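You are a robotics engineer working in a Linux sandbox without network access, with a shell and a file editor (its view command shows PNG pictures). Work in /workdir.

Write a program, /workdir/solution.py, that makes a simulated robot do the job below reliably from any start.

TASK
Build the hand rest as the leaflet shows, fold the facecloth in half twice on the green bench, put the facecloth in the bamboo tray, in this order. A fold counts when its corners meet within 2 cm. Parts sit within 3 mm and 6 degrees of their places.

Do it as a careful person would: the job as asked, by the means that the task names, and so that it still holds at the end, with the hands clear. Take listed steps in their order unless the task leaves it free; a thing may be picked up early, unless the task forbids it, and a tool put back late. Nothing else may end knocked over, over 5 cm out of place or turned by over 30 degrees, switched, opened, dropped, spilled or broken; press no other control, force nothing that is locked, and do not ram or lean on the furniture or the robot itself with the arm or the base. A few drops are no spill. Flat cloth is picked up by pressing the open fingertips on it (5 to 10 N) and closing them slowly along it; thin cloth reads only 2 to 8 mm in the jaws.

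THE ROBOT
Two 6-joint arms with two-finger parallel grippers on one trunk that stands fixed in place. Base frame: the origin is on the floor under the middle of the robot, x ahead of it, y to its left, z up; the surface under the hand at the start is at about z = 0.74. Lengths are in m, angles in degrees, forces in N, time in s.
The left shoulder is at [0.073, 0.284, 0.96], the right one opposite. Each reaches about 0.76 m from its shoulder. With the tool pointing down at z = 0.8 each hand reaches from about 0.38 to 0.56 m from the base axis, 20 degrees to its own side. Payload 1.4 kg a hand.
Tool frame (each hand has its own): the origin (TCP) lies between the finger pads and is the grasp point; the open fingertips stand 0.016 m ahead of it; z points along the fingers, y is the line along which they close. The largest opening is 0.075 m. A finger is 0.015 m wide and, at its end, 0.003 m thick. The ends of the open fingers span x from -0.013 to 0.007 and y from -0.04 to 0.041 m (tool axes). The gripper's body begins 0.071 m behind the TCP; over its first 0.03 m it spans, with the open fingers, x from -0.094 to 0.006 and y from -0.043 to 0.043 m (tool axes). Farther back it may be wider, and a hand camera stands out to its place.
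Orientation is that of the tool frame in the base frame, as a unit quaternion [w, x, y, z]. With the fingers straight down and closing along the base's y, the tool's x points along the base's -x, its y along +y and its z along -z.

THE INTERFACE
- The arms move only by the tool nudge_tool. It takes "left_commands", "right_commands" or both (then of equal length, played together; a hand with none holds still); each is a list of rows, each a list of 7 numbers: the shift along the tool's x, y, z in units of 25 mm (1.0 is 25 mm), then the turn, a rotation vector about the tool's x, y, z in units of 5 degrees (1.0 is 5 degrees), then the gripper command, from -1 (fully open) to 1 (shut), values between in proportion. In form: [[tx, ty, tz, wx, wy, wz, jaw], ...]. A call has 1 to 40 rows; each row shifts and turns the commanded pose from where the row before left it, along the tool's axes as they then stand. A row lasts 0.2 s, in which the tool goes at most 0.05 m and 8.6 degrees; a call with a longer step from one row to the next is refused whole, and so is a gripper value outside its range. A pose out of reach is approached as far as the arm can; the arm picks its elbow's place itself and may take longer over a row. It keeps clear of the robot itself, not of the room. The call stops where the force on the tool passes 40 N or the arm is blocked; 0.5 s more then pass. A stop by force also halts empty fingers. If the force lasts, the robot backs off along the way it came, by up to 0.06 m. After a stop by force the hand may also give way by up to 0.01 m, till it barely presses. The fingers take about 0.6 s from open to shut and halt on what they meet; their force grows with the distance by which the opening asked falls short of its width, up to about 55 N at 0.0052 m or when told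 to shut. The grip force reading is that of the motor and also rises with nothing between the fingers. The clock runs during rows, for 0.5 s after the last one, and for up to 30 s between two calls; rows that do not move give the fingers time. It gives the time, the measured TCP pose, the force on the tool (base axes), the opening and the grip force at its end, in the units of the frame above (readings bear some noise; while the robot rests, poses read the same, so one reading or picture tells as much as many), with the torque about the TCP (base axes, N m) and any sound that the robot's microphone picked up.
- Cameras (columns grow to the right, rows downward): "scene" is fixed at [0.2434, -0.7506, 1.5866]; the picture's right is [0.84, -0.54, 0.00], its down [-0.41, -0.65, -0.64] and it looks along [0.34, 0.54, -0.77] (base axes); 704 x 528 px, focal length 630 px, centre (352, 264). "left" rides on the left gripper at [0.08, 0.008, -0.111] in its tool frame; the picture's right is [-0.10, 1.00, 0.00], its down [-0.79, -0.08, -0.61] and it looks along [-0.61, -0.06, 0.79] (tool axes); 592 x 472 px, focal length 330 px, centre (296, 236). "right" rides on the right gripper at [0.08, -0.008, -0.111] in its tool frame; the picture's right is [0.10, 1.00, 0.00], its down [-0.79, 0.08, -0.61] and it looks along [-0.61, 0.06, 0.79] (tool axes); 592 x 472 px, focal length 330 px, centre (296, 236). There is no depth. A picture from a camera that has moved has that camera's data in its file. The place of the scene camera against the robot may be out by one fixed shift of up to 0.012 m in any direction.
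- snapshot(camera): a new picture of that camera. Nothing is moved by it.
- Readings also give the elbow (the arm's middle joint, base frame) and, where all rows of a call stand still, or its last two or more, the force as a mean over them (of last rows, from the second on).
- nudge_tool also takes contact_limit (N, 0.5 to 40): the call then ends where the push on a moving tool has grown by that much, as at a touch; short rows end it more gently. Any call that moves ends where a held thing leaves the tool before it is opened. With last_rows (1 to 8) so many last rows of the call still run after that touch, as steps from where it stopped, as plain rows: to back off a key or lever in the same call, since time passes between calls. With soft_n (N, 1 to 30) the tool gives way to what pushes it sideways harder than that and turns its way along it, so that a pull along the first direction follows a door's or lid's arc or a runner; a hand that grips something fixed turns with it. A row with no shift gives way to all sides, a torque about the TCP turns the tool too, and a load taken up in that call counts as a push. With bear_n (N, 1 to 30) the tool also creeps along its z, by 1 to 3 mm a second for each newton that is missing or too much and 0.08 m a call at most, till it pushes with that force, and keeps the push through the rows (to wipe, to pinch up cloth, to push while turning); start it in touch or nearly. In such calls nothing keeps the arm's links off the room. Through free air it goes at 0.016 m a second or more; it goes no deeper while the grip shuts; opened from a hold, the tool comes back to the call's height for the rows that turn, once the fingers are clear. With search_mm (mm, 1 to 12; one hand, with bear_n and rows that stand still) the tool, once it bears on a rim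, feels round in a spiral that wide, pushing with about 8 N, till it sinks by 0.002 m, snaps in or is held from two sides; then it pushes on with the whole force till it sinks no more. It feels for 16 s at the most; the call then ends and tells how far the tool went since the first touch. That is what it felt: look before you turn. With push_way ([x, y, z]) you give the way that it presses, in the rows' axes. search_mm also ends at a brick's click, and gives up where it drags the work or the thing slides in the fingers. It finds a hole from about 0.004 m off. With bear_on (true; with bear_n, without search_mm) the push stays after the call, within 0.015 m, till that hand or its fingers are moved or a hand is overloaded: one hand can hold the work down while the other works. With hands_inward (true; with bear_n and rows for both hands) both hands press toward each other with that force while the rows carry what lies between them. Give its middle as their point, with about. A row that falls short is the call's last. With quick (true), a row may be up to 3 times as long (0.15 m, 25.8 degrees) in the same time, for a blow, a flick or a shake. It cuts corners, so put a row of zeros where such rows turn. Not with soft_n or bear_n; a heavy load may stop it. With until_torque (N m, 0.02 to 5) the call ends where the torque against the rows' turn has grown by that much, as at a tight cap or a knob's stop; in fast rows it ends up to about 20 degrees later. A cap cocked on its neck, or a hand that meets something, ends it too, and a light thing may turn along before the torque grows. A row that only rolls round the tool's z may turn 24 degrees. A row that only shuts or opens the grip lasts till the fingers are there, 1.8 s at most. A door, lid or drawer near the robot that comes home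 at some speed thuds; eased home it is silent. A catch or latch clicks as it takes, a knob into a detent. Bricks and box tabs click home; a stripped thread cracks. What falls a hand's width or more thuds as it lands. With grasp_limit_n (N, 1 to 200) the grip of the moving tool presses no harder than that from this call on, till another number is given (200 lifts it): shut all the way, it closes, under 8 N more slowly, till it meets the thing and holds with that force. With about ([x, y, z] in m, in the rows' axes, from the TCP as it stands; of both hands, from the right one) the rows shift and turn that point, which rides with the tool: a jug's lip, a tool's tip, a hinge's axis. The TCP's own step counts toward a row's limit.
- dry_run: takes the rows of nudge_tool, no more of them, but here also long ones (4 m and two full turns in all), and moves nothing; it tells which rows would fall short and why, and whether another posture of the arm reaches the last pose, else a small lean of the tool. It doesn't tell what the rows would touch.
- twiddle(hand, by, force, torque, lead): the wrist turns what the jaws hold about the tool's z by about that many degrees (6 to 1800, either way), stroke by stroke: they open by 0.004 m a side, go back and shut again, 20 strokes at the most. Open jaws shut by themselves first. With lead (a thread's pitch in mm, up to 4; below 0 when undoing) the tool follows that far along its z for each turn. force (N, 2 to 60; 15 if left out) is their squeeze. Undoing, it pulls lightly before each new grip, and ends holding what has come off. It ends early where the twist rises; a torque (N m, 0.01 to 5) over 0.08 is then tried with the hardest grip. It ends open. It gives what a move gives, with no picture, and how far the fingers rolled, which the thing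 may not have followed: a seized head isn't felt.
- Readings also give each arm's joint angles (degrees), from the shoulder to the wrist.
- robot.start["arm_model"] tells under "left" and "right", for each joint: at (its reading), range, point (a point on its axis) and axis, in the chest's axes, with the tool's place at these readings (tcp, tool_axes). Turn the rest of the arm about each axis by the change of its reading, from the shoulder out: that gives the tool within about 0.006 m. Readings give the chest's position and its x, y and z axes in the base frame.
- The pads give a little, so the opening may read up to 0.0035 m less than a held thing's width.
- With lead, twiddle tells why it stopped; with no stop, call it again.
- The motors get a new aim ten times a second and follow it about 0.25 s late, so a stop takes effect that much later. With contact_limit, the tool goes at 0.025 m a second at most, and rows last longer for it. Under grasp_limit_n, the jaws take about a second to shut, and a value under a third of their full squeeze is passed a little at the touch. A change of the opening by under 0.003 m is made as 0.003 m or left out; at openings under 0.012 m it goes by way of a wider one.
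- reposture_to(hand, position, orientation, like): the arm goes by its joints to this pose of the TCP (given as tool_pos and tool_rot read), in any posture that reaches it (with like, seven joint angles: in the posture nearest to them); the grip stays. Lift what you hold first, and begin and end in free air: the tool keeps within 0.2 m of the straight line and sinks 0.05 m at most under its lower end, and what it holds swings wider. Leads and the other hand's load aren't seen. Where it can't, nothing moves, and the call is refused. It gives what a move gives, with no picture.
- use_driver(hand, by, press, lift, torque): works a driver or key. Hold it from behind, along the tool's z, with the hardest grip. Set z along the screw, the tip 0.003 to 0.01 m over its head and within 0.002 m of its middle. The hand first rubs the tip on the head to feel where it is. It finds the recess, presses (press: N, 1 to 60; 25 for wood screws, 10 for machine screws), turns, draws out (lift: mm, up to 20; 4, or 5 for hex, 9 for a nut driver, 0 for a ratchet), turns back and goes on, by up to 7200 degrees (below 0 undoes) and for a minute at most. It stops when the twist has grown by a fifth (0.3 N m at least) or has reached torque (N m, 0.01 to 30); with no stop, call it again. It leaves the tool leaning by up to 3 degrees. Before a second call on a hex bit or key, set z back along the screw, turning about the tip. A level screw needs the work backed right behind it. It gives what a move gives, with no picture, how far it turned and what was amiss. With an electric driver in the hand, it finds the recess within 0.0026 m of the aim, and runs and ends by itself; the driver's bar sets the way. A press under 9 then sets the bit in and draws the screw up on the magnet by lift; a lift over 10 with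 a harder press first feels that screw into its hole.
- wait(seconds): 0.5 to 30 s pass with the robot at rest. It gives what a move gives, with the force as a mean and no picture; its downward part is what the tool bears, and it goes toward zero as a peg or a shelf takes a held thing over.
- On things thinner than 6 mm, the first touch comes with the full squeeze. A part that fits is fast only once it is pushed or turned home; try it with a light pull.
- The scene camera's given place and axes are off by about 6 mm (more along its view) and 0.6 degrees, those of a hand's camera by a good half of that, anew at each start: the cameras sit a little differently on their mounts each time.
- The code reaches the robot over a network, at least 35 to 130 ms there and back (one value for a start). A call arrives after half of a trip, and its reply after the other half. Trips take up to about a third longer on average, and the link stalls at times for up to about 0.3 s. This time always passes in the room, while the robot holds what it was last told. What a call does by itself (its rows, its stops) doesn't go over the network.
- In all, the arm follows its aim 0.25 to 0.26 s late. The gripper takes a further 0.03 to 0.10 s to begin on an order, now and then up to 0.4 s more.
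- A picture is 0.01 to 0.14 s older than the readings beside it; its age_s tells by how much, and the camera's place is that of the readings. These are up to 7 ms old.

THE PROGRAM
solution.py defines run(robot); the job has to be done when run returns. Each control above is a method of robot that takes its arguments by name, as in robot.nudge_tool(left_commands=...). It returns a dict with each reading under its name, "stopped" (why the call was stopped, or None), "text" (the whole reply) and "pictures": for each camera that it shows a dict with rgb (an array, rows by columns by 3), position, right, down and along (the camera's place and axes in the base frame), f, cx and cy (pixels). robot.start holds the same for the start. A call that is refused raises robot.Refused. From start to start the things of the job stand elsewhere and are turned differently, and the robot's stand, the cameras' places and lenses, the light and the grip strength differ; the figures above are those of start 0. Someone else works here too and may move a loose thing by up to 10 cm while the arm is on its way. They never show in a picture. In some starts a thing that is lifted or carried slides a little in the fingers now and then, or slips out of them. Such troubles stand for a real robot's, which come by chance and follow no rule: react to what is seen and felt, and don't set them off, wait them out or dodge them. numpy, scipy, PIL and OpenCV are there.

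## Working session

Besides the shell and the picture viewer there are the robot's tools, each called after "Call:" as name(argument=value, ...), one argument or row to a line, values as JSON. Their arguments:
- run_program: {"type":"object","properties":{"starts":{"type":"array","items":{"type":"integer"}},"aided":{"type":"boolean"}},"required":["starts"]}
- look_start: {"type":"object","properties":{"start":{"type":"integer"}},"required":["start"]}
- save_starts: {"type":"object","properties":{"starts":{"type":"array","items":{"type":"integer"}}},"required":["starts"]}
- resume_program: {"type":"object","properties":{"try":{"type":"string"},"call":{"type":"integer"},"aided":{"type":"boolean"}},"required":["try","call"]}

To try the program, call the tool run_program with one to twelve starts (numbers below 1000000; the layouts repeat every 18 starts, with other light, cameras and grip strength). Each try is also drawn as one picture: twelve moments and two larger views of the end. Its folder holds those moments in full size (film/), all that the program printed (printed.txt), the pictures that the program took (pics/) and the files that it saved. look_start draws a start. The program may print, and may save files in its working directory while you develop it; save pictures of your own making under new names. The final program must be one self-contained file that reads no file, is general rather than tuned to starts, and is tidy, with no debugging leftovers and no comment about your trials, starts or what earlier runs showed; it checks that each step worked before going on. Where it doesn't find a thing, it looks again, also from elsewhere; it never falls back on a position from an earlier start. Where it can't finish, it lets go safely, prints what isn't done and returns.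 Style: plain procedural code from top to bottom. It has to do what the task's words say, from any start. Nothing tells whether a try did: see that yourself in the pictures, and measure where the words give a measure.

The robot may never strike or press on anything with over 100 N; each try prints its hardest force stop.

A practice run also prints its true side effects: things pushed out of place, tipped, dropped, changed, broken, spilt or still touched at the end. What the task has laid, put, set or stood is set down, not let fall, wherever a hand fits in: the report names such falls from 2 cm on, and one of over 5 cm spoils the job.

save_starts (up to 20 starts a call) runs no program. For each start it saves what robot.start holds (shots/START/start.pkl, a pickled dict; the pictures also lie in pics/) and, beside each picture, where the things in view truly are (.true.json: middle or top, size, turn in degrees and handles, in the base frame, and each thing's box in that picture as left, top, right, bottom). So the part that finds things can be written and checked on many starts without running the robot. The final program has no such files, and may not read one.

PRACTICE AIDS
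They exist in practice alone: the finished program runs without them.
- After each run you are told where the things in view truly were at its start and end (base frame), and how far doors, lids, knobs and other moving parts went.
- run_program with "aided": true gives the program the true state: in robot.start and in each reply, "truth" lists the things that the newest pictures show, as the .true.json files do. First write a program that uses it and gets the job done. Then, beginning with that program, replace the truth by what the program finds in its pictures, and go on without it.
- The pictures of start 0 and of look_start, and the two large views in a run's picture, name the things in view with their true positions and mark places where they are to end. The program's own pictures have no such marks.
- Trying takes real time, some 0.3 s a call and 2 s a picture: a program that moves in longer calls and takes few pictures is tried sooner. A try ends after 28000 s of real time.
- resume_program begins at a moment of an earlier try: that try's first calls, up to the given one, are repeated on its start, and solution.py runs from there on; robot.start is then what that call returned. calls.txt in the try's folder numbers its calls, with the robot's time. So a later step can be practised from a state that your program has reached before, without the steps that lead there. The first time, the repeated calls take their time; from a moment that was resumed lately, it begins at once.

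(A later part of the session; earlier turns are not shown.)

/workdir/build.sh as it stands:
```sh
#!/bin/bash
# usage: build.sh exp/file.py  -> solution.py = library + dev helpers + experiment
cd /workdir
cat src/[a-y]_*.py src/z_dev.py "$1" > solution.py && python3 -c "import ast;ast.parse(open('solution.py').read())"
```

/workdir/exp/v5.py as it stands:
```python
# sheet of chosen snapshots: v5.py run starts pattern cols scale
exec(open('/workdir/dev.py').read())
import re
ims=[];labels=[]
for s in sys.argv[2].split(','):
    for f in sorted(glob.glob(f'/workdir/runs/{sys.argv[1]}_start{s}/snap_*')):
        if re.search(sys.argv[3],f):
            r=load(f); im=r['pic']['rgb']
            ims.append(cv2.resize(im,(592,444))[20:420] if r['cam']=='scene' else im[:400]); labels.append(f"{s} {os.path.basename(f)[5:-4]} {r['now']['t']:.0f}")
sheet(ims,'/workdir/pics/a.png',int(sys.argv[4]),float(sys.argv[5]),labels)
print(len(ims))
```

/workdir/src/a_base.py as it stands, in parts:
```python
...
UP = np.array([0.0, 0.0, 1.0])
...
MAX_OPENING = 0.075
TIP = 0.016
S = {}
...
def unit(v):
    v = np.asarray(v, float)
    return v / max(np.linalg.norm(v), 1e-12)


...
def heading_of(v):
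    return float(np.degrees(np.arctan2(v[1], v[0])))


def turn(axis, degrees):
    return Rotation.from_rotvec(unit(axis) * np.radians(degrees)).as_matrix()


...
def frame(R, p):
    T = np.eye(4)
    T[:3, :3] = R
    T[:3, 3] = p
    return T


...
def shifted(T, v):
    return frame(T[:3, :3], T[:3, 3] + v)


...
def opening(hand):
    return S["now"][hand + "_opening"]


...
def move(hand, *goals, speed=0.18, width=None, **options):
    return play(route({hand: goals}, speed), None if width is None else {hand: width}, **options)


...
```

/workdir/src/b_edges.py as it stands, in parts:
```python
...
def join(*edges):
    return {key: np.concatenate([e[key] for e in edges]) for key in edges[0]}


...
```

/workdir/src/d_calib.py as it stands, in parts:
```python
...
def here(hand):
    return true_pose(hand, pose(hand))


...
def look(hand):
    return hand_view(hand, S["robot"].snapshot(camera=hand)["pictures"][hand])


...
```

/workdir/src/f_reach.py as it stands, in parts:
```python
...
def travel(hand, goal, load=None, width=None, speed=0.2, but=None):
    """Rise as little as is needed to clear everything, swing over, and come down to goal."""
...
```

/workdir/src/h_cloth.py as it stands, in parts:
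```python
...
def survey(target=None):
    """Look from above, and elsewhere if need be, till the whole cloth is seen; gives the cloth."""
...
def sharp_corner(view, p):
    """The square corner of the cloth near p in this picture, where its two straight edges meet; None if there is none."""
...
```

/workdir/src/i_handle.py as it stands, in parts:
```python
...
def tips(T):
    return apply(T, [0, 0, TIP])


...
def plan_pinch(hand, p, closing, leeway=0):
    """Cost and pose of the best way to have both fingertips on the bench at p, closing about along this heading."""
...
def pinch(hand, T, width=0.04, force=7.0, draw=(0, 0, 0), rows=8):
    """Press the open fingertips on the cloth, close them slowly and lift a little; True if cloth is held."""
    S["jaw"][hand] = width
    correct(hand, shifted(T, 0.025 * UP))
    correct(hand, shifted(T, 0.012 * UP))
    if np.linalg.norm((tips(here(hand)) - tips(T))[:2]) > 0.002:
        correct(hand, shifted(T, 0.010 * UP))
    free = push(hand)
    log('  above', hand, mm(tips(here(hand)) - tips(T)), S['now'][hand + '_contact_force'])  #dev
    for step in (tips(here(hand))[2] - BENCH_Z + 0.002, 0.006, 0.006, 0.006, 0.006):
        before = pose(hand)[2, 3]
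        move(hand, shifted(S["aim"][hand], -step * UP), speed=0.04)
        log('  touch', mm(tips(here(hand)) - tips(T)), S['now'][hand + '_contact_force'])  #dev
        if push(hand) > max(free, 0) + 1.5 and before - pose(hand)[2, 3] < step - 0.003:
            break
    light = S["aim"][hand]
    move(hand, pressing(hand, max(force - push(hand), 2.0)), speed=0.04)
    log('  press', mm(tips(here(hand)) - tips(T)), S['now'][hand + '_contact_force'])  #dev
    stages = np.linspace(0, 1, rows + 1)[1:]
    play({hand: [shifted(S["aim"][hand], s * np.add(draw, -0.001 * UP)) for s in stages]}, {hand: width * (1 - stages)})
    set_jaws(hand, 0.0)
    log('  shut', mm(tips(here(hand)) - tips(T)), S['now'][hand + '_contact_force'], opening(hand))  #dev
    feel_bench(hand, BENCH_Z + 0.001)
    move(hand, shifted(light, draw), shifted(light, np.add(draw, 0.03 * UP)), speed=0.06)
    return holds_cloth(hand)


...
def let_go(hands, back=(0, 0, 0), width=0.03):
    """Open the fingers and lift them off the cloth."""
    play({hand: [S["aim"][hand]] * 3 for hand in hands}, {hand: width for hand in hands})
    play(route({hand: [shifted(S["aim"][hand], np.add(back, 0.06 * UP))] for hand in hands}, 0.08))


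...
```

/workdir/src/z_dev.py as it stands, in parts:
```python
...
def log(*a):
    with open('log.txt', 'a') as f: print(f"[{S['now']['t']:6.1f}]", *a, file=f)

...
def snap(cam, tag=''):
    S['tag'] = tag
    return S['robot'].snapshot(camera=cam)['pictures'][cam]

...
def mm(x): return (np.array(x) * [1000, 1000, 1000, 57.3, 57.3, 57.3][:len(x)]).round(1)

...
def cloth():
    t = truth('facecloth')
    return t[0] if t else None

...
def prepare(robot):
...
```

```bash
cd /workdir && rm -f pics/a.png; cut -c1-170 runs/014_start11/log.txt; sed -i 's/im\[:400\])/im[:int(os.environ.get("ROWS",400))])/' exp/v5.py; ROWS=280 python3 exp/v5.py 014 11 'diag|edge|far' 3 0.85
```

```text
[ 131.4] ==== diag25 left lean 0.0 bias [-8.6  6.6 -0. ]
[ 134.9]   above left [-1.1 -0.7 12.7] [-0.2, 0.2, 0.6]
[ 136.3]   touch [-0.9 -1.2 -0.9] [0.9, -0.3, 2.0]
[ 137.5]   touch [-0.7 -1.1 -2. ] [-0.9, 0.4, 6.2]
[ 138.7]   press [-0.6 -1.1 -2.2] [-0.2, 0.0, 6.3]
[ 143.0]   shut [ 5.3  0.9 -1.8] [0.7, 1.1, 9.5] 0.0
[ 146.1]   RESULT diag25 0.0 corner from tips (closing, side, z) [-17.8  -1.5 -35.1] others moved [7.2 1.  6.4]
[ 152.8] ==== diag18 left lean 0.0 bias [-7.7  6.4 -0. ]
[ 157.4]   above left [-0.9  0.7  9.2] [0.0, 1.4, 0.7]
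[ 158.8]   touch [-0.5  0.6 -0.2] [-0.1, 0.1, 2.1]
[ 160.0]   touch [-0.7  0.2 -1. ] [-0.8, 0.8, 5.3]
[ 161.2]   press [-0.7  0.4 -1.2] [-0.2, 0.4, 7.9]
[ 164.9]   shut [ 4.4  1.9 -1.1] [-0.8, 1.2, 8.3] 0.0
[ 167.9]   RESULT diag18 0.0 corner from tips (closing, side, z) [-18.1  -2.9 -36.4] others moved [5.4 0.  5. ]
[ 175.8] ==== edge15 left lean 0.0 bias [-6.9  5.9 -0. ]
[ 179.2]   above left [ 1.  -0.9 11.9] [-0.1, -0.5, 0.0]
[ 180.7]   touch [ 1.5 -0.9  0.3] [-0.8, -0.9, 1.7]
[ 181.9]   touch [ 1.3 -1.6 -0.7] [-0.1, -0.4, 6.2]
[ 183.1]   press [ 1.8 -0.7 -0.8] [-1.1, 0.6, 8.5]
[ 186.3]   shut [ 2.5  0.2 -1.1] [-0.8, 0.4, 8.4] 0.0024
[ 189.4]   RESULT edge15 0.0022 corner from tips (closing, side, z) [-8.2 12.6 -1.9] others moved [ 5.8  2.2 12. ]
[ 196.0] ==== edge25 left lean 0.0 bias [-10.    5.2  -0. ]
[ 199.4]   above left [ 0.8 -0.8 12.9] [0.0, 0.1, 0.3]
[ 200.8]   touch [ 0.3 -1.   0.1] [-1.6, -0.3, 3.6]
[ 202.0]   touch [ 0.6 -0.6 -0.4] [-0.8, 0.1, 6.9]
[ 203.2]   press [ 0.7 -0.5 -0.5] [-0.1, 0.2, 8.6]
[ 206.3]   shut [-0.3  7.5  3.1] [-1.2, -1.0, 12.1] 0.0024
[ 209.3]   RESULT edge25 0.0024 corner from tips (closing, side, z) [ 0.5 13.6  3.9] others moved [2.2 1.  2.2]
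[ 217.6] ==== far25 left lean 25.0 bias [-46.9   8.2  -0. ]
[ 222.2]   above left [-1.   0.6  8.3] [-1.5, -1.4, 1.0]
[ 223.7]   touch [0.5 0.2 3.2] [-1.6, -0.3, 1.5]
[ 224.9]   touch [1.4 0.1 2.6] [-1.5, 0.0, 4.5]
[ 226.4]   press [ 1.4 -0.1  1.5] [-0.4, 0.1, 6.5]
[ 235.2]   shut [ 3.7 -3.1  1.6] [-1.7, -0.1, 5.4] 0.003
[ 238.4]   RESULT far25 0.0028 corner from tips (closing, side, z) [-18.1  17.7  -3.6] others moved [ 5.4 15.6  8.1]
[ 251.6] ==== rdiag30 right lean 35.0 bias [ 1.2 11.2 -0. ]
[ 255.2]   above right [-0.8 -1.1 11.1] [-1.1, 0.8, 0.6]
[ 256.6]   touch [-0.1 -0.9 -0.6] [0.0, 0.5, -0.5]
[ 257.9]   touch [ 1.5  1.8 -2.2] [-1.2, -2.1, 2.8]
[ 259.9]   press [ 0.9  1.7 -4.5] [0.1, -0.8, 6.3]
[ 264.4]   shut [ 1.   3.5 -4.5] [0.4, 0.6, 5.9] 0.0024
[ 268.0]   RESULT rdiag30 0.0024 corner from tips (closing, side, z) [-1.3 -1.6  1.5] others moved [14.4  7.6  2.8]
[ 274.6] ==== rdiag20 right lean 30.0 bias [-4.9  7.7 -0. ]
[ 278.1]   above right [ 1.4  0.3 14.1] [0.2, 0.6, 0.1]
[ 279.8]   touch [ 1.7  0.2 -0.7] [-1.2, -0.6, 1.0]
[ 281.0]   touch [ 3.7  1.5 -1.3] [-1.0, -0.5, 2.7]
[ 283.0]   press [ 3.   2.  -3.9] [-0.6, -0.3, 6.7]
[ 287.2]   shut [ 1.8  5.1 -3.6] [-2.2, -0.4, 6.7] 0.0028
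[ 290.9]   RESULT rdiag20 0.0028 corner from tips (closing, side, z) [-1.6  0.8  1.2] others moved [11.3 10.   7.6]
7
```

View /workdir/pics/a.png

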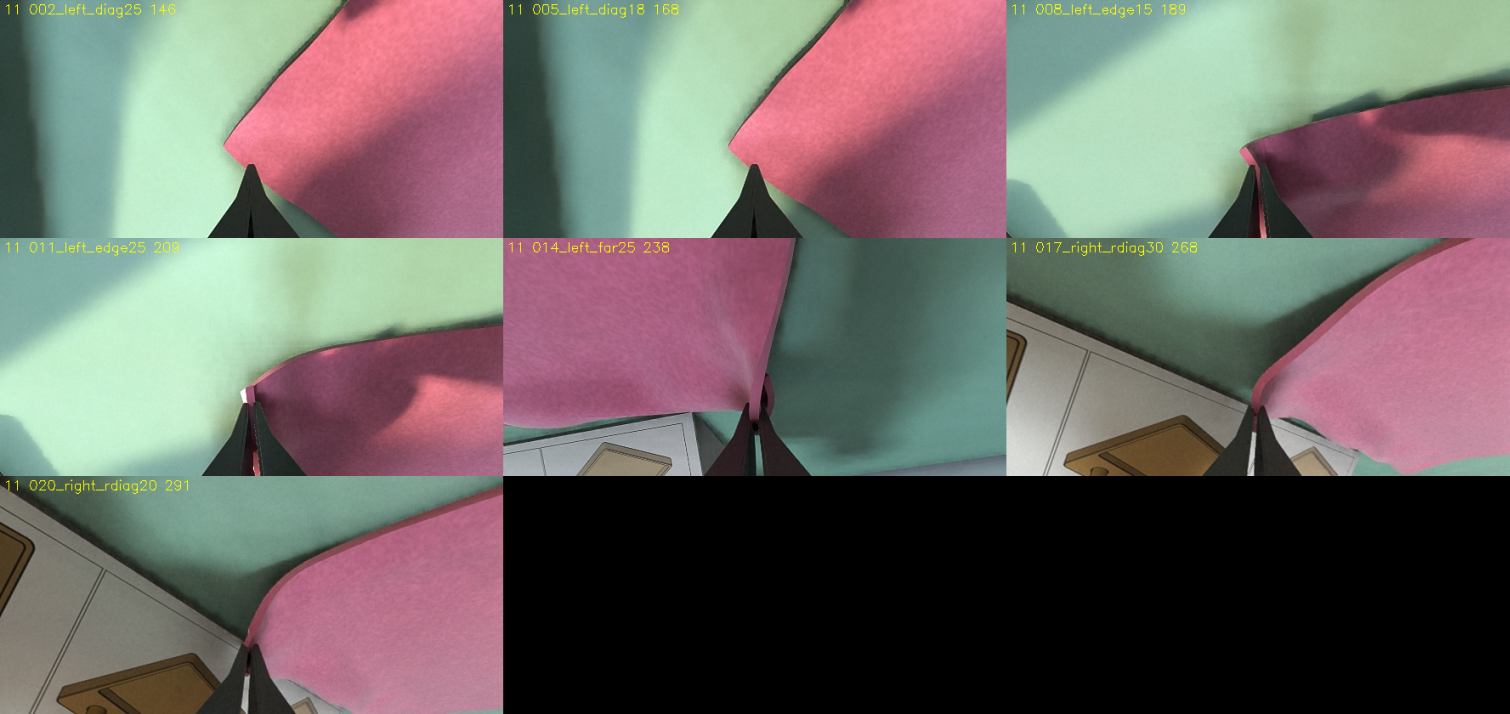

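```bash
cd /workdir && python3 - <<'EOF'
p='src/i_handle.py'; s=open(p).read()
for tag in ('above','touch','press'):
    s=s.replace("    log('  %s'"%tag, "    vlog('  %s'"%tag)
s=s.replace("    log('  shut', mm","    log('  shut', hand, mm")
open(p,'w').write(s)
open('src/z_dev.py','a').write('''
def vlog(*a):
    if S.get('verbose'): log(*a)
''')
EOF
cat > exp/e11.py <<'EOF'

def trial(hand, k, along, inner, width, draw, roll, force=7, rows=6):
    C = np.array(cloth()['own_corners']); mid = np.array(cloth()['centre'])
    inward = S.get('inward', unit((mid - C[k]) * [1, 1, 0]))
    cost, T = plan_pinch(hand, C[k] + 0.01 * inward, heading_of(inward) + along)
    if cost > 70: return
    travel(hand, shifted(T, 0.05 * UP), width=MAX_OPENING)
    S['tag'] = 'hover'; c = sharp_corner(look(hand), C[k])
    if not c: log('no corner'); return
    S['inward'] = c['inward']
    C = np.array(cloth()['own_corners']); bias = (C[k] - c['p']) * [1, 1, 0]
    d = turn(UP, along) @ c['inward']
    p = c['p'] + inner * c['inward'] - width / 2 * d
    T = plan_pinch(hand, p, heading_of(d))[1]
    R = turn(np.cross(d, UP), roll) @ T[:3, :3]
    T = frame(R, tips(T) - TIP * R[:, 2])
    ok = pinch(hand, T, width, force, draw * width * d, rows)
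    snap(hand, 'held'); D = np.array(cloth()['own_corners'])
    rel = D[k] - bias - tips(here(hand))
    log('RESULT', dict(along=along, inner=inner, width=width, draw=draw, roll=roll, force=force, lean=round(float(np.degrees(np.arccos(-T[2, 2])))), open=opening(hand), rel=mm([rel @ d, rel @ np.cross(UP, d), rel[2]]).tolist(), moved=float(mm(np.linalg.norm(D[k - 1] - C[k - 1])[None])[0]), bias=mm(bias[:2]).tolist()))
    move(hand, shifted(S['aim'][hand], -0.018 * UP - (draw * width + 0.006) * d), speed=0.06)
    let_go([hand])

def run(robot):
    prepare(robot)
    c = survey(); S['cloth'] = None
    dice = np.random.default_rng(int(os.getcwd().split('start')[1]))
    n = 0
    for i in range(40):
        t = S['now']['t']
        inner = float(dice.choice([0.02, 0.027]))
        trial('left', 3, int(dice.choice([-45, -25, 0, 25, 45])), inner, inner + 0.013, float(dice.choice([0, 0.35])), int(dice.choice([-3, 0, 3, 6])), int(dice.choice([5, 9])))
        n += S['now']['t'] > t + 5
        if n >= 11: break
EOF
./build.sh exp/e11.py
```

```text
(no output)
```

Call:
run_program(
  starts=[1,3,4,6,7,9,13,14],
  aided=true,
)

```text
start 1: the program ran to its end; ended at 262 s after 172 calls; force stops 0; side effects: none; picture: runs/015_start1/film.png
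truly, at the start (base frame, m): walnut bridge middle [0.42, -0.159, 0.756], turned 22.0 degrees; brass leg middle [0.424, -0.308, 0.782], turned -159.0 degrees; brass leg middle [0.508, -0.276, 0.782], turned -159.0 degrees; wrist cushion middle [0.394, -0.251, 0.759], turned 19.0 degrees; wrist cushion middle [0.501, -0.21, 0.759], turned 23.0 degrees; facecloth middle [0.492, 0.267, 0.756], its own corners [[0.464, 0.291, 0.743], [0.378, 0.243, 0.75], [0.595, 0.233, 0.743], [0.546, 0.401, 0.745]], 43% lying open; green bench top [0.527, 0.047, 0.74], turned -90.0 degrees; bamboo tray top [0.44, -0.211, 0.747], turned 21.0 degrees; bamboo tray middle [0.429, -0.182, 0.751], turned 21.0 degrees
truly, at the end (base frame, m): walnut bridge middle [0.42, -0.159, 0.756], turned 22.0 degrees; brass leg middle [0.424, -0.308, 0.782], turned -159.0 degrees; brass leg middle [0.508, -0.276, 0.782], turned -159.0 degrees; wrist cushion middle [0.394, -0.251, 0.759], turned 19.0 degrees; facecloth middle [0.502, 0.341, 0.749], its own corners [[0.456, 0.342, 0.743], [0.432, 0.224, 0.785], [0.61, 0.331, 0.743], [0.533, 0.504, 0.688]], 66% lying open; green bench top [0.527, 0.047, 0.74], turned -90.0 degrees; bamboo tray middle [0.429, -0.182, 0.751], turned 21.0 degrees; swatch wheel leaflet middle [0.556, 0.2, 0.519], turned -90.0 degrees

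start 3: the program ran to its end; ended at 253 s after 164 calls; force stops 0; side effects: none; picture: runs/015_start3/film.png
truly, at the start (base frame, m): walnut bridge middle [0.46, -0.278, 0.756], turned 173.0 degrees; brass leg middle [0.528, -0.144, 0.782], turned -8.0 degrees; brass leg middle [0.439, -0.132, 0.782], turned -8.0 degrees; wrist cushion middle [0.526, -0.209, 0.759], turned 170.0 degrees; wrist cushion middle [0.413, -0.194, 0.759], turned 174.0 degrees; facecloth middle [0.455, 0.152, 0.756], its own corners [[0.399, 0.205, 0.743], [0.347, 0.086, 0.753], [0.584, 0.103, 0.743], [0.496, 0.302, 0.746]], 45% lying open; green bench top [0.527, -0.003, 0.74], turned -90.0 degrees; bamboo tray top [0.467, -0.222, 0.747], turned 172.0 degrees; bamboo tray middle [0.463, -0.252, 0.751], turned 172.0 degrees
truly, at the end (base frame, m): walnut bridge middle [0.46, -0.278, 0.756], turned 173.0 degrees; brass leg middle [0.528, -0.144, 0.782], turned -8.0 degrees; brass leg middle [0.439, -0.132, 0.782], turned -8.0 degrees; wrist cushion middle [0.526, -0.209, 0.759], turned 170.0 degrees; wrist cushion middle [0.413, -0.194, 0.759], turned 174.0 degrees; facecloth middle [0.472, 0.23, 0.745], its own corners [[0.313, 0.241, 0.743], [0.375, 0.056, 0.743], [0.65, 0.165, 0.743], [0.529, 0.43, 0.753]], 85% lying open; green bench top [0.527, -0.003, 0.74], turned -90.0 degrees; bamboo tray middle [0.463, -0.252, 0.751], turned 172.0 degrees

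start 4: the program ran to its end; ended at 260 s after 165 calls; force stops 0; side effects: none; picture: runs/015_start4/film.png
truly, at the start (base frame, m): walnut bridge middle [0.353, -0.201, 0.756], turned 8.0 degrees; brass leg middle [0.321, -0.347, 0.782], turned -173.0 degrees; brass leg middle [0.41, -0.336, 0.782], turned -173.0 degrees; wrist cushion middle [0.306, -0.285, 0.759], turned 5.0 degrees; wrist cushion middle [0.419, -0.271, 0.759], turned 9.0 degrees; facecloth middle [0.444, 0.223, 0.755], its own corners [[0.404, 0.282, 0.743], [0.324, 0.183, 0.752], [0.549, 0.159, 0.743], [0.55, 0.353, 0.746]], 48% lying open; green bench top [0.527, 0.047, 0.74], turned -90.0 degrees; bamboo tray top [0.36, -0.257, 0.747], turned 7.0 degrees; bamboo tray middle [0.356, -0.226, 0.751], turned 7.0 degrees
truly, at the end (base frame, m): walnut bridge middle [0.353, -0.201, 0.756], turned 8.0 degrees; brass leg middle [0.321, -0.347, 0.782], turned -173.0 degrees; brass leg middle [0.41, -0.336, 0.782], turned -173.0 degrees; wrist cushion middle [0.306, -0.285, 0.759], turned 5.0 degrees; wrist cushion middle [0.419, -0.271, 0.759], turned 9.0 degrees; facecloth middle [0.49, 0.287, 0.748], its own corners [[0.408, 0.37, 0.743], [0.336, 0.165, 0.743], [0.591, 0.227, 0.743], [0.613, 0.446, 0.758]], 77% lying open; green bench top [0.527, 0.047, 0.74], turned -90.0 degrees; bamboo tray top [0.36, -0.257, 0.747], turned 7.0 degrees; bamboo tray middle [0.356, -0.226, 0.751], turned 7.0 degrees

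start 6: the program ran to its end; ended at 243 s after 170 calls; force stops 0; side effects: none; picture: runs/015_start6/film.png
truly, at the start (base frame, m): walnut bridge middle [0.391, -0.43, 0.756], turned 73.0 degrees; brass leg middle [0.51, -0.521, 0.782], turned -108.0 degrees; brass leg middle [0.537, -0.435, 0.782], turned -108.0 degrees; wrist cushion middle [0.447, -0.508, 0.759], turned 70.0 degrees; wrist cushion middle [0.481, -0.399, 0.759], turned 74.0 degrees; facecloth middle [0.457, 0.2, 0.755], its own corners [[0.395, 0.234, 0.743], [0.362, 0.113, 0.755], [0.58, 0.188, 0.743], [0.479, 0.362, 0.746]], 48% lying open; green bench top [0.527, -0.053, 0.74], turned -90.0 degrees; bamboo tray top [0.444, -0.447, 0.747], turned 72.0 degrees; bamboo tray middle [0.415, -0.438, 0.751], turned 72.0 degrees
truly, at the end (base frame, m): walnut bridge middle [0.391, -0.43, 0.756], turned 73.0 degrees; brass leg middle [0.51, -0.521, 0.782], turned -108.0 degrees; brass leg middle [0.537, -0.435, 0.782], turned -108.0 degrees; wrist cushion middle [0.447, -0.508, 0.759], turned 70.0 degrees; wrist cushion middle [0.481, -0.399, 0.759], turned 74.0 degrees; facecloth middle [0.454, 0.238, 0.751], its own corners [[0.344, 0.255, 0.743], [0.374, 0.108, 0.754], [0.577, 0.252, 0.743], [0.46, 0.409, 0.696]], 64% lying open; green bench top [0.527, -0.053, 0.74], turned -90.0 degrees; bamboo tray top [0.444, -0.447, 0.747], turned 72.0 degrees; bamboo tray middle [0.415, -0.438, 0.751], turned 72.0 degrees

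start 7: the program ran to its end; ended at 329 s after 220 calls; force stops 0; side effects: none; picture: runs/015_start7/film.png
truly, at the start (base frame, m): walnut bridge middle [0.403, -0.263, 0.756], turned -132.0 degrees; brass leg middle [0.334, -0.13, 0.782], turned 47.0 degrees; brass leg middle [0.273, -0.196, 0.782], turned 47.0 degrees; wrist cushion middle [0.386, -0.169, 0.759], turned -135.0 degrees; wrist cushion middle [0.308, -0.252, 0.759], turned -131.0 degrees; facecloth middle [0.491, 0.147, 0.755], its own corners [[0.393, 0.202, 0.743], [0.39, 0.068, 0.754], [0.618, 0.127, 0.743], [0.521, 0.304, 0.745]], 50% lying open; green bench top [0.528, -0.053, 0.74], turned -90.0 degrees; bamboo tray top [0.362, -0.225, 0.747], turned -133.0 degrees; bamboo tray middle [0.384, -0.246, 0.751], turned -133.0 degrees; hand rest leaflet middle [0.725, -0.24, 0.873], turned -88.0 degrees
truly, at the end (base frame, m): walnut bridge middle [0.403, -0.263, 0.756], turned -132.0 degrees; wrist cushion middle [0.386, -0.169, 0.759], turned -135.0 degrees; wrist cushion middle [0.308, -0.252, 0.759], turned -131.0 degrees; facecloth middle [0.493, 0.237, 0.746], its own corners [[0.354, 0.23, 0.743], [0.448, 0.047, 0.743], [0.647, 0.209, 0.743], [0.491, 0.415, 0.693]], 80% lying open; green bench top [0.528, -0.053, 0.74], turned -90.0 degrees; bamboo tray middle [0.384, -0.246, 0.751], turned -133.0 degrees

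start 9: the program ran to its end; ended at 306 s after 210 calls; force stops 0; side effects: none; picture: runs/015_start9/film.png
truly, at the start (base frame, m): walnut bridge middle [0.426, -0.334, 0.756], turned -162.0 degrees; brass leg middle [0.431, -0.185, 0.782], turned 17.0 degrees; brass leg middle [0.345, -0.212, 0.782], turned 17.0 degrees; wrist cushion middle [0.457, -0.244, 0.759], turned -165.0 degrees; wrist cushion middle [0.348, -0.278, 0.759], turned -161.0 degrees; facecloth middle [0.443, 0.22, 0.755], its own corners [[0.371, 0.255, 0.743], [0.347, 0.139, 0.753], [0.578, 0.213, 0.743], [0.466, 0.386, 0.745]], 47% lying open; green bench top [0.528, -0.003, 0.74], turned -90.0 degrees; bamboo tray top [0.409, -0.281, 0.747], turned -163.0 degrees; bamboo tray middle [0.418, -0.31, 0.751], turned -163.0 degrees; hand rest leaflet middle [0.736, -0.192, 0.873], turned -89.0 degrees
truly, at the end (base frame, m): walnut bridge middle [0.426, -0.334, 0.756], turned -162.0 degrees; wrist cushion middle [0.457, -0.244, 0.759], turned -165.0 degrees; wrist cushion middle [0.348, -0.278, 0.759], turned -161.0 degrees; facecloth middle [0.442, 0.292, 0.751], its own corners [[0.308, 0.277, 0.743], [0.363, 0.157, 0.785], [0.562, 0.313, 0.743], [0.443, 0.453, 0.686]], 64% lying open; bamboo tray top [0.409, -0.281, 0.747], turned -163.0 degrees; bamboo tray middle [0.418, -0.31, 0.751], turned -163.0 degrees

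start 13: the program ran to its end; ended at 322 s after 221 calls; force stops 0; side effects: none; picture: runs/015_start13/film.png
truly, at the start (base frame, m): walnut bridge middle [0.37, -0.413, 0.756], turned -75.0 degrees; brass leg middle [0.221, -0.399, 0.782], turned 104.0 degrees; brass leg middle [0.242, -0.486, 0.782], turned 104.0 degrees; wrist cushion middle [0.281, -0.377, 0.759], turned -78.0 degrees; wrist cushion middle [0.308, -0.487, 0.759], turned -74.0 degrees; facecloth middle [0.428, 0.211, 0.756], its own corners [[0.361, 0.252, 0.743], [0.33, 0.128, 0.755], [0.55, 0.196, 0.743], [0.456, 0.372, 0.746]], 48% lying open; green bench top [0.528, -0.003, 0.74], turned -90.0 degrees; bamboo tray top [0.315, -0.427, 0.747], turned -76.0 degrees; bamboo tray middle [0.345, -0.42, 0.751], turned -76.0 degrees; hand rest leaflet middle [0.699, -0.156, 0.873], turned -106.0 degrees
truly, at the end (base frame, m): walnut bridge middle [0.37, -0.413, 0.756], turned -75.0 degrees; brass leg middle [0.221, -0.399, 0.782], turned 104.0 degrees; brass leg middle [0.242, -0.486, 0.782], turned 104.0 degrees; wrist cushion middle [0.281, -0.377, 0.759], turned -78.0 degrees; wrist cushion middle [0.308, -0.487, 0.759], turned -74.0 degrees; facecloth middle [0.43, 0.288, 0.747], its own corners [[0.31, 0.284, 0.743], [0.399, 0.099, 0.743], [0.542, 0.299, 0.743], [0.415, 0.448, 0.687]], 75% lying open; green bench top [0.528, -0.003, 0.74], turned -90.0 degrees; bamboo tray top [0.315, -0.427, 0.747], turned -76.0 degrees; bamboo tray middle [0.345, -0.42, 0.751], turned -76.0 degrees

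start 14: the program ran to its end; ended at 269 s after 168 calls; force stops 0; side effects: none; picture: runs/015_start14/film.png
truly, at the start (base frame, m): walnut bridge middle [0.494, -0.232, 0.756], turned 175.0 degrees; brass leg middle [0.559, -0.098, 0.782], turned -6.0 degrees; brass leg middle [0.47, -0.088, 0.782], turned -6.0 degrees; wrist cushion middle [0.559, -0.162, 0.759], turned 172.0 degrees; wrist cushion middle [0.446, -0.15, 0.759], turned 176.0 degrees; facecloth middle [0.527, 0.176, 0.755], its own corners [[0.461, 0.195, 0.743], [0.442, 0.087, 0.752], [0.649, 0.195, 0.743], [0.519, 0.343, 0.745]], 48% lying open; green bench top [0.628, -0.003, 0.74], turned -90.0 degrees; bamboo tray top [0.5, -0.177, 0.747], turned 174.0 degrees; bamboo tray middle [0.497, -0.207, 0.751], turned 174.0 degrees
truly, at the end (base frame, m): walnut bridge middle [0.494, -0.232, 0.756], turned 175.0 degrees; brass leg middle [0.559, -0.098, 0.782], turned -6.0 degrees; brass leg middle [0.47, -0.088, 0.782], turned -6.0 degrees; wrist cushion middle [0.559, -0.162, 0.759], turned 172.0 degrees; wrist cushion middle [0.446, -0.15, 0.759], turned 176.0 degrees; facecloth middle [0.509, 0.248, 0.753], its own corners [[0.426, 0.249, 0.743], [0.439, 0.121, 0.796], [0.625, 0.282, 0.743], [0.473, 0.441, 0.75]], 61% lying open; green bench top [0.628, -0.003, 0.74], turned -90.0 degrees; bamboo tray top [0.5, -0.177, 0.747], turned 174.0 degrees; bamboo tray middle [0.497, -0.207, 0.751], turned 174.0 degrees
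```

```bash
cd /workdir; ls; ls src exp runs | head -80; wc -l src/*.py
```

```text
build.sh
dev.py
exp
pics
runs
shots
snaps.py
solution.py
src
start0
exp:
ba.py
calib.py
calib2.py
col.py
common.py
dims.py
dims2.py
e1.py
e10.py
e11.py
e2.py
e3.py
e4.py
e5.py
e6.py
e7.py
e8.py
e9.py
finger.py
lay.py
layout0.pkl
layout1.pkl
layout10.pkl
layout11.pkl
layout12.pkl
layout13.pkl
layout14.pkl
layout15.pkl
layout16.pkl
layout17.pkl
layout2.pkl
layout3.pkl
layout4.pkl
layout5.pkl
layout6.pkl
layout7.pkl
layout8.pkl
layout9.pkl
lens.py
t1.py
t10.py
t11.py
t12.py
t13.py
t14.py
t15.py
t16.py
t17.py
t18.py
t19.py
t2.py
t3.py
t4.py
t5.py
t6.py
t7.py
t8.py
t9.py
trayfits.pkl
v1.py
v2.py
v3.py
v4.py
v5.py
v6.py
v7.py

runs:
002_start0
003_start0
003_start13
003_start4
003_start7
004_start14
005_start10
005_start14
006_start1
006_start10
006_start13
  246 src/a_base.py
  217 src/b_edges.py
   50 src/c_things.py
  124 src/d_calib.py
  167 src/e_find.py
  134 src/f_reach.py
  317 src/g_build.py
  166 src/h_cloth.py
  253 src/i_handle.py
  100 src/z_dev.py
 1774 total
```

```bash
cd /workdir; cat exp/e11.py; grep -h RESULT runs/015_start3/log.txt | cut -c1-260
```

```text
def trial(hand, k, along, inner, width, draw, roll, force=7, rows=6):
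    C = np.array(cloth()['own_corners']); mid = np.array(cloth()['centre'])
    inward = S.get('inward', unit((mid - C[k]) * [1, 1, 0]))
    cost, T = plan_pinch(hand, C[k] + 0.01 * inward, heading_of(inward) + along)
    if cost > 70: return
    travel(hand, shifted(T, 0.05 * UP), width=MAX_OPENING)
    S['tag'] = 'hover'; c = sharp_corner(look(hand), C[k])
    if not c: log('no corner'); return
    S['inward'] = c['inward']
    C = np.array(cloth()['own_corners']); bias = (C[k] - c['p']) * [1, 1, 0]
    d = turn(UP, along) @ c['inward']
    p = c['p'] + inner * c['inward'] - width / 2 * d
    T = plan_pinch(hand, p, heading_of(d))[1]
    R = turn(np.cross(d, UP), roll) @ T[:3, :3]
    T = frame(R, tips(T) - TIP * R[:, 2])
    ok = pinch(hand, T, width, force, draw * width * d, rows)
    snap(hand, 'held'); D = np.array(cloth()['own_corners'])
    rel = D[k] - bias - tips(here(hand))
    log('RESULT', dict(along=along, inner=inner, width=width, draw=draw, roll=roll, force=force, lean=round(float(np.degrees(np.arccos(-T[2, 2])))), open=opening(hand), rel=mm([rel @ d, rel @ np.cross(UP, d), rel[2]]).tolist(), moved=float(mm(np.linalg.norm(D[k - 1] - C[k - 1])[None])[0]), bias=mm(bias[:2]).tolist()))
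    move(hand, shifted(S['aim'][hand], -0.018 * UP - (draw * width + 0.006) * d), speed=0.06)
    let_go([hand])

def run(robot):
    prepare(robot)
    c = survey(); S['cloth'] = None
    dice = np.random.default_rng(int(os.getcwd().split('start')[1]))
    n = 0
    for i in range(40):
        t = S['now']['t']
        inner = float(dice.choice([0.02, 0.027]))
        trial('left', 3, int(dice.choice([-45, -25, 0, 25, 45])), inner, inner + 0.013, float(dice.choice([0, 0.35])), int(dice.choice([-3, 0, 3, 6])), int(dice.choice([5, 9])))
        n += S['now']['t'] > t + 5
        if n >= 11: break
[  47.7] RESULT {'along': -45, 'inner': 0.027, 'width': 0.04, 'draw': 0.0, 'roll': -3, 'force': 5, 'lean': 3, 'open': 0.0, 'rel': [-12.9, -13.2, -11.1], 'moved': 1.4, 'bias': [10.4, -3.6]}
[  67.7] RESULT {'along': 45, 'inner': 0.027, 'width': 0.04, 'draw': 0.35, 'roll': -3, 'force': 5, 'lean': 3, 'open': 0.0, 'rel': [-13.4, 22.2, -11.3], 'moved': 2.8, 'bias': [6.1, -5.6]}
[  86.8] RESULT {'along': 0, 'inner': 0.02, 'width': 0.033, 'draw': 0.35, 'roll': 0, 'force': 5, 'lean': 0, 'open': 0.0024, 'rel': [0.4, 2.0, 8.2], 'moved': 1.0, 'bias': [11.1, -1.0]}
[ 105.5] RESULT {'along': 25, 'inner': 0.02, 'width': 0.033, 'draw': 0.35, 'roll': -3, 'force': 5, 'lean': 3, 'open': 0.0019, 'rel': [-3.6, 5.8, 9.9], 'moved': 5.0, 'bias': [8.7, -5.7]}
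[ 125.0] RESULT {'along': -25, 'inner': 0.02, 'width': 0.033, 'draw': 0.35, 'roll': 3, 'force': 5, 'lean': 3, 'open': 0.0022, 'rel': [-5.3, -5.1, 12.9], 'moved': 1.4, 'bias': [8.2, -3.7]}
[ 144.7] RESULT {'along': 25, 'inner': 0.02, 'width': 0.033, 'draw': 0.35, 'roll': -3, 'force': 9, 'lean': 3, 'open': 0.0022, 'rel': [-5.8, 4.2, 9.4], 'moved': 12.6, 'bias': [12.4, -7.1]}
[ 164.5] RESULT {'along': 45, 'inner': 0.027, 'width': 0.04, 'draw': 0.35, 'roll': 0, 'force': 5, 'lean': 0, 'open': 0.0024, 'rel': [-2.0, 17.7, 14.5], 'moved': 9.8, 'bias': [7.1, -6.5]}
[ 183.7] RESULT {'along': 25, 'inner': 0.027, 'width': 0.04, 'draw': 0.35, 'roll': 6, 'force': 5, 'lean': 6, 'open': 0.0024, 'rel': [-8.8, 6.6, 12.8], 'moved': 6.3, 'bias': [8.5, -8.5]}
[ 210.1] RESULT {'along': -45, 'inner': 0.027, 'width': 0.04, 'draw': 0.0, 'roll': 6, 'force': 9, 'lean': 6, 'open': 0.0024, 'rel': [-7.8, -17.8, 13.4], 'moved': 7.0, 'bias': [10.2, -8.2]}
[ 227.4] RESULT {'along': -45, 'inner': 0.02, 'width': 0.033, 'draw': 0.0, 'roll': -3, 'force': 9, 'lean': 3, 'open': 0.0012, 'rel': [-3.1, -9.6, 8.9], 'moved': 10.3, 'bias': [10.2, -6.1]}
[ 248.2] RESULT {'along': 0, 'inner': 0.027, 'width': 0.04, 'draw': 0.0, 'roll': 0, 'force': 5, 'lean': 0, 'open': 0.0019, 'rel': [-4.8, -2.6, 8.7], 'moved': 11.2, 'bias': [11.5, -8.0]}
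```

```bash
cd /workdir; cat > exp/agg15.py <<'E'
import glob,ast,re,collections
rows=[]
for f in sorted(glob.glob('runs/015_start*/log.txt')):
    s=int(f.split('start')[1].split('/')[0])
    L=[ast.literal_eval(l.split('RESULT ')[1]) for l in open(f) if 'RESULT' in l]
    print(s,' '.join('%s/%d/%d/%d/%d:%s'%(r['along'],r['inner']*1000,r['roll'],r['force'],r['lean'],'Y' if r['open']>0.001 else 'n') for r in L))
    for i,r in enumerate(L): r['s']=s; r['i']=i; rows.append(r)
import numpy as np
for k in ['along','inner','draw','roll','force']:
    d=collections.defaultdict(list)
    for r in rows: d[r[k]].append(r['open']>0.001)
    print(k,{a:'%d/%d'%(sum(b),len(b)) for a,b in sorted(d.items())})
for r in rows:
    if r['open']<=0.001: print(r['s'],r['i'],r['along'],r['inner'],r['roll'],r['force'],r['lean'],r['rel'],r['moved'],r['bias'])
E
python3 exp/agg15.py
```

```text
1 0/20/6/5/12:Y 45/20/-3/5/10:Y 0/27/6/5/12:Y 25/20/-3/5/10:Y 25/27/3/9/10:Y 0/20/-3/5/15:Y 0/20/-3/5/15:Y 45/20/3/5/15:n 25/20/0/5/10:n -45/20/3/9/10:n
13 45/27/6/5/6:Y 45/27/-3/5/3:Y 45/27/3/9/3:Y 45/20/-3/9/3:n -25/27/6/9/6:Y 25/20/0/9/0:Y 0/27/3/9/3:Y 45/20/3/5/3:n -25/20/6/5/6:n -25/27/0/9/0:n
14 45/20/0/5/0:Y -25/27/0/9/0:Y 0/20/6/5/6:Y 25/27/6/9/6:Y 25/27/-3/5/3:Y 25/27/6/5/6:Y 0/27/-3/9/3:Y 45/27/6/5/6:Y 0/27/6/9/6:Y -25/27/0/9/0:Y -45/27/-3/5/3:n
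3 -45/27/-3/5/3:n 45/27/-3/5/3:n 0/20/0/5/0:Y 25/20/-3/5/3:Y -25/20/3/5/3:Y 25/20/-3/9/3:Y 45/27/0/5/0:Y 25/27/6/5/6:Y -45/27/6/9/6:Y -45/20/-3/9/3:Y 0/27/0/5/0:Y
4 45/27/3/9/6:Y 45/27/0/9/5:Y -25/20/6/9/8:Y 45/20/0/9/10:Y -45/20/6/9/12:Y 0/27/0/9/25:Y 25/20/6/5/26:Y 0/20/3/5/35:Y 0/20/3/9/35:Y 45/27/0/5/25:Y
6 0/20/0/9/0:Y 25/20/0/9/0:Y 25/20/3/9/3:Y 25/20/0/5/0:Y -45/27/6/9/6:n 45/20/3/9/3:n
7 25/27/6/9/6:Y 45/27/-3/5/3:Y 45/20/-3/5/3:Y -45/27/-3/5/3:Y -25/27/0/9/0:Y 45/20/0/9/0:n 0/27/6/9/6:Y 25/27/0/9/0:Y -25/20/-3/9/3:n -45/27/0/5/0:n
9 45/20/0/5/0:n 25/27/3/9/3:Y 45/27/6/9/6:Y -45/27/6/5/6:Y 0/27/-3/9/3:Y -45/20/0/9/0:Y 25/20/0/9/0:n 45/27/3/9/3:n -25/27/6/9/6:n
along {-45: '6/11', -25: '6/10', 0: '16/16', 25: '16/18', 45: '14/22'}
inner {0.02: '25/36', 0.027: '33/41'}
draw {0.0: '22/31', 0.35: '36/46'}
roll {-3: '14/19', 0: '17/23', 3: '9/14', 6: '18/21'}
force {5: '27/36', 9: '31/41'}
1 7 45 0.02 3 5 15 [-12.4, 12.1, -23.1] 15.0 [-5.7, -7.5]
1 8 25 0.02 0 5 10 [0.9, 13.5, 3.2] 8.0 [3.7, -5.4]
1 9 -45 0.02 3 9 10 [-8.7, 6.7, -80.3] 14.1 [-11.8, 9.6]
13 3 45 0.02 -3 9 3 [-10.4, 13.9, -6.9] 1.0 [3.3, 2.2]
13 7 45 0.02 3 5 3 [-15.3, 23.2, -23.5] 5.1 [2.0, -3.3]
13 8 -25 0.02 6 5 6 [-12.6, -3.3, -37.8] 13.3 [9.3, 5.3]
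13 9 -25 0.027 0 9 0 [-3.8, -6.0, -59.0] 15.0 [20.1, 5.0]
14 10 -45 0.027 -3 5 3 [-11.6, -23.7, -9.0] 4.0 [20.4, -9.4]
3 0 -45 0.027 -3 5 3 [-12.9, -13.2, -11.1] 1.4 [10.4, -3.6]
3 1 45 0.027 -3 5 3 [-13.4, 22.2, -11.3] 2.8 [6.1, -5.6]
6 4 -45 0.027 6 9 6 [-29.1, -14.9, -33.4] 11.0 [17.8, -15.3]
6 5 45 0.02 3 9 3 [0.7, 16.4, -51.2] 14.1 [29.6, -4.1]
7 5 45 0.02 0 9 0 [-0.5, 17.1, 0.3] 2.0 [6.3, -12.7]
7 8 -25 0.02 -3 9 3 [-23.6, -9.1, -41.3] 21.9 [9.1, -10.7]
7 9 -45 0.027 0 5 0 [-0.7, -15.4, -60.8] 6.4 [25.6, -8.5]
9 0 45 0.02 0 5 0 [-11.5, 20.4, -7.0] 1.0 [9.6, -0.4]
9 6 25 0.02 0 9 0 [-2.4, 20.7, -12.2] 5.1 [13.4, -4.0]
9 7 45 0.027 3 9 3 [-3.7, 22.5, -51.9] 13.3 [22.2, 4.9]
9 8 -25 0.027 6 9 6 [4.7, -9.7, -64.6] 24.1 [31.6, 1.9]
```

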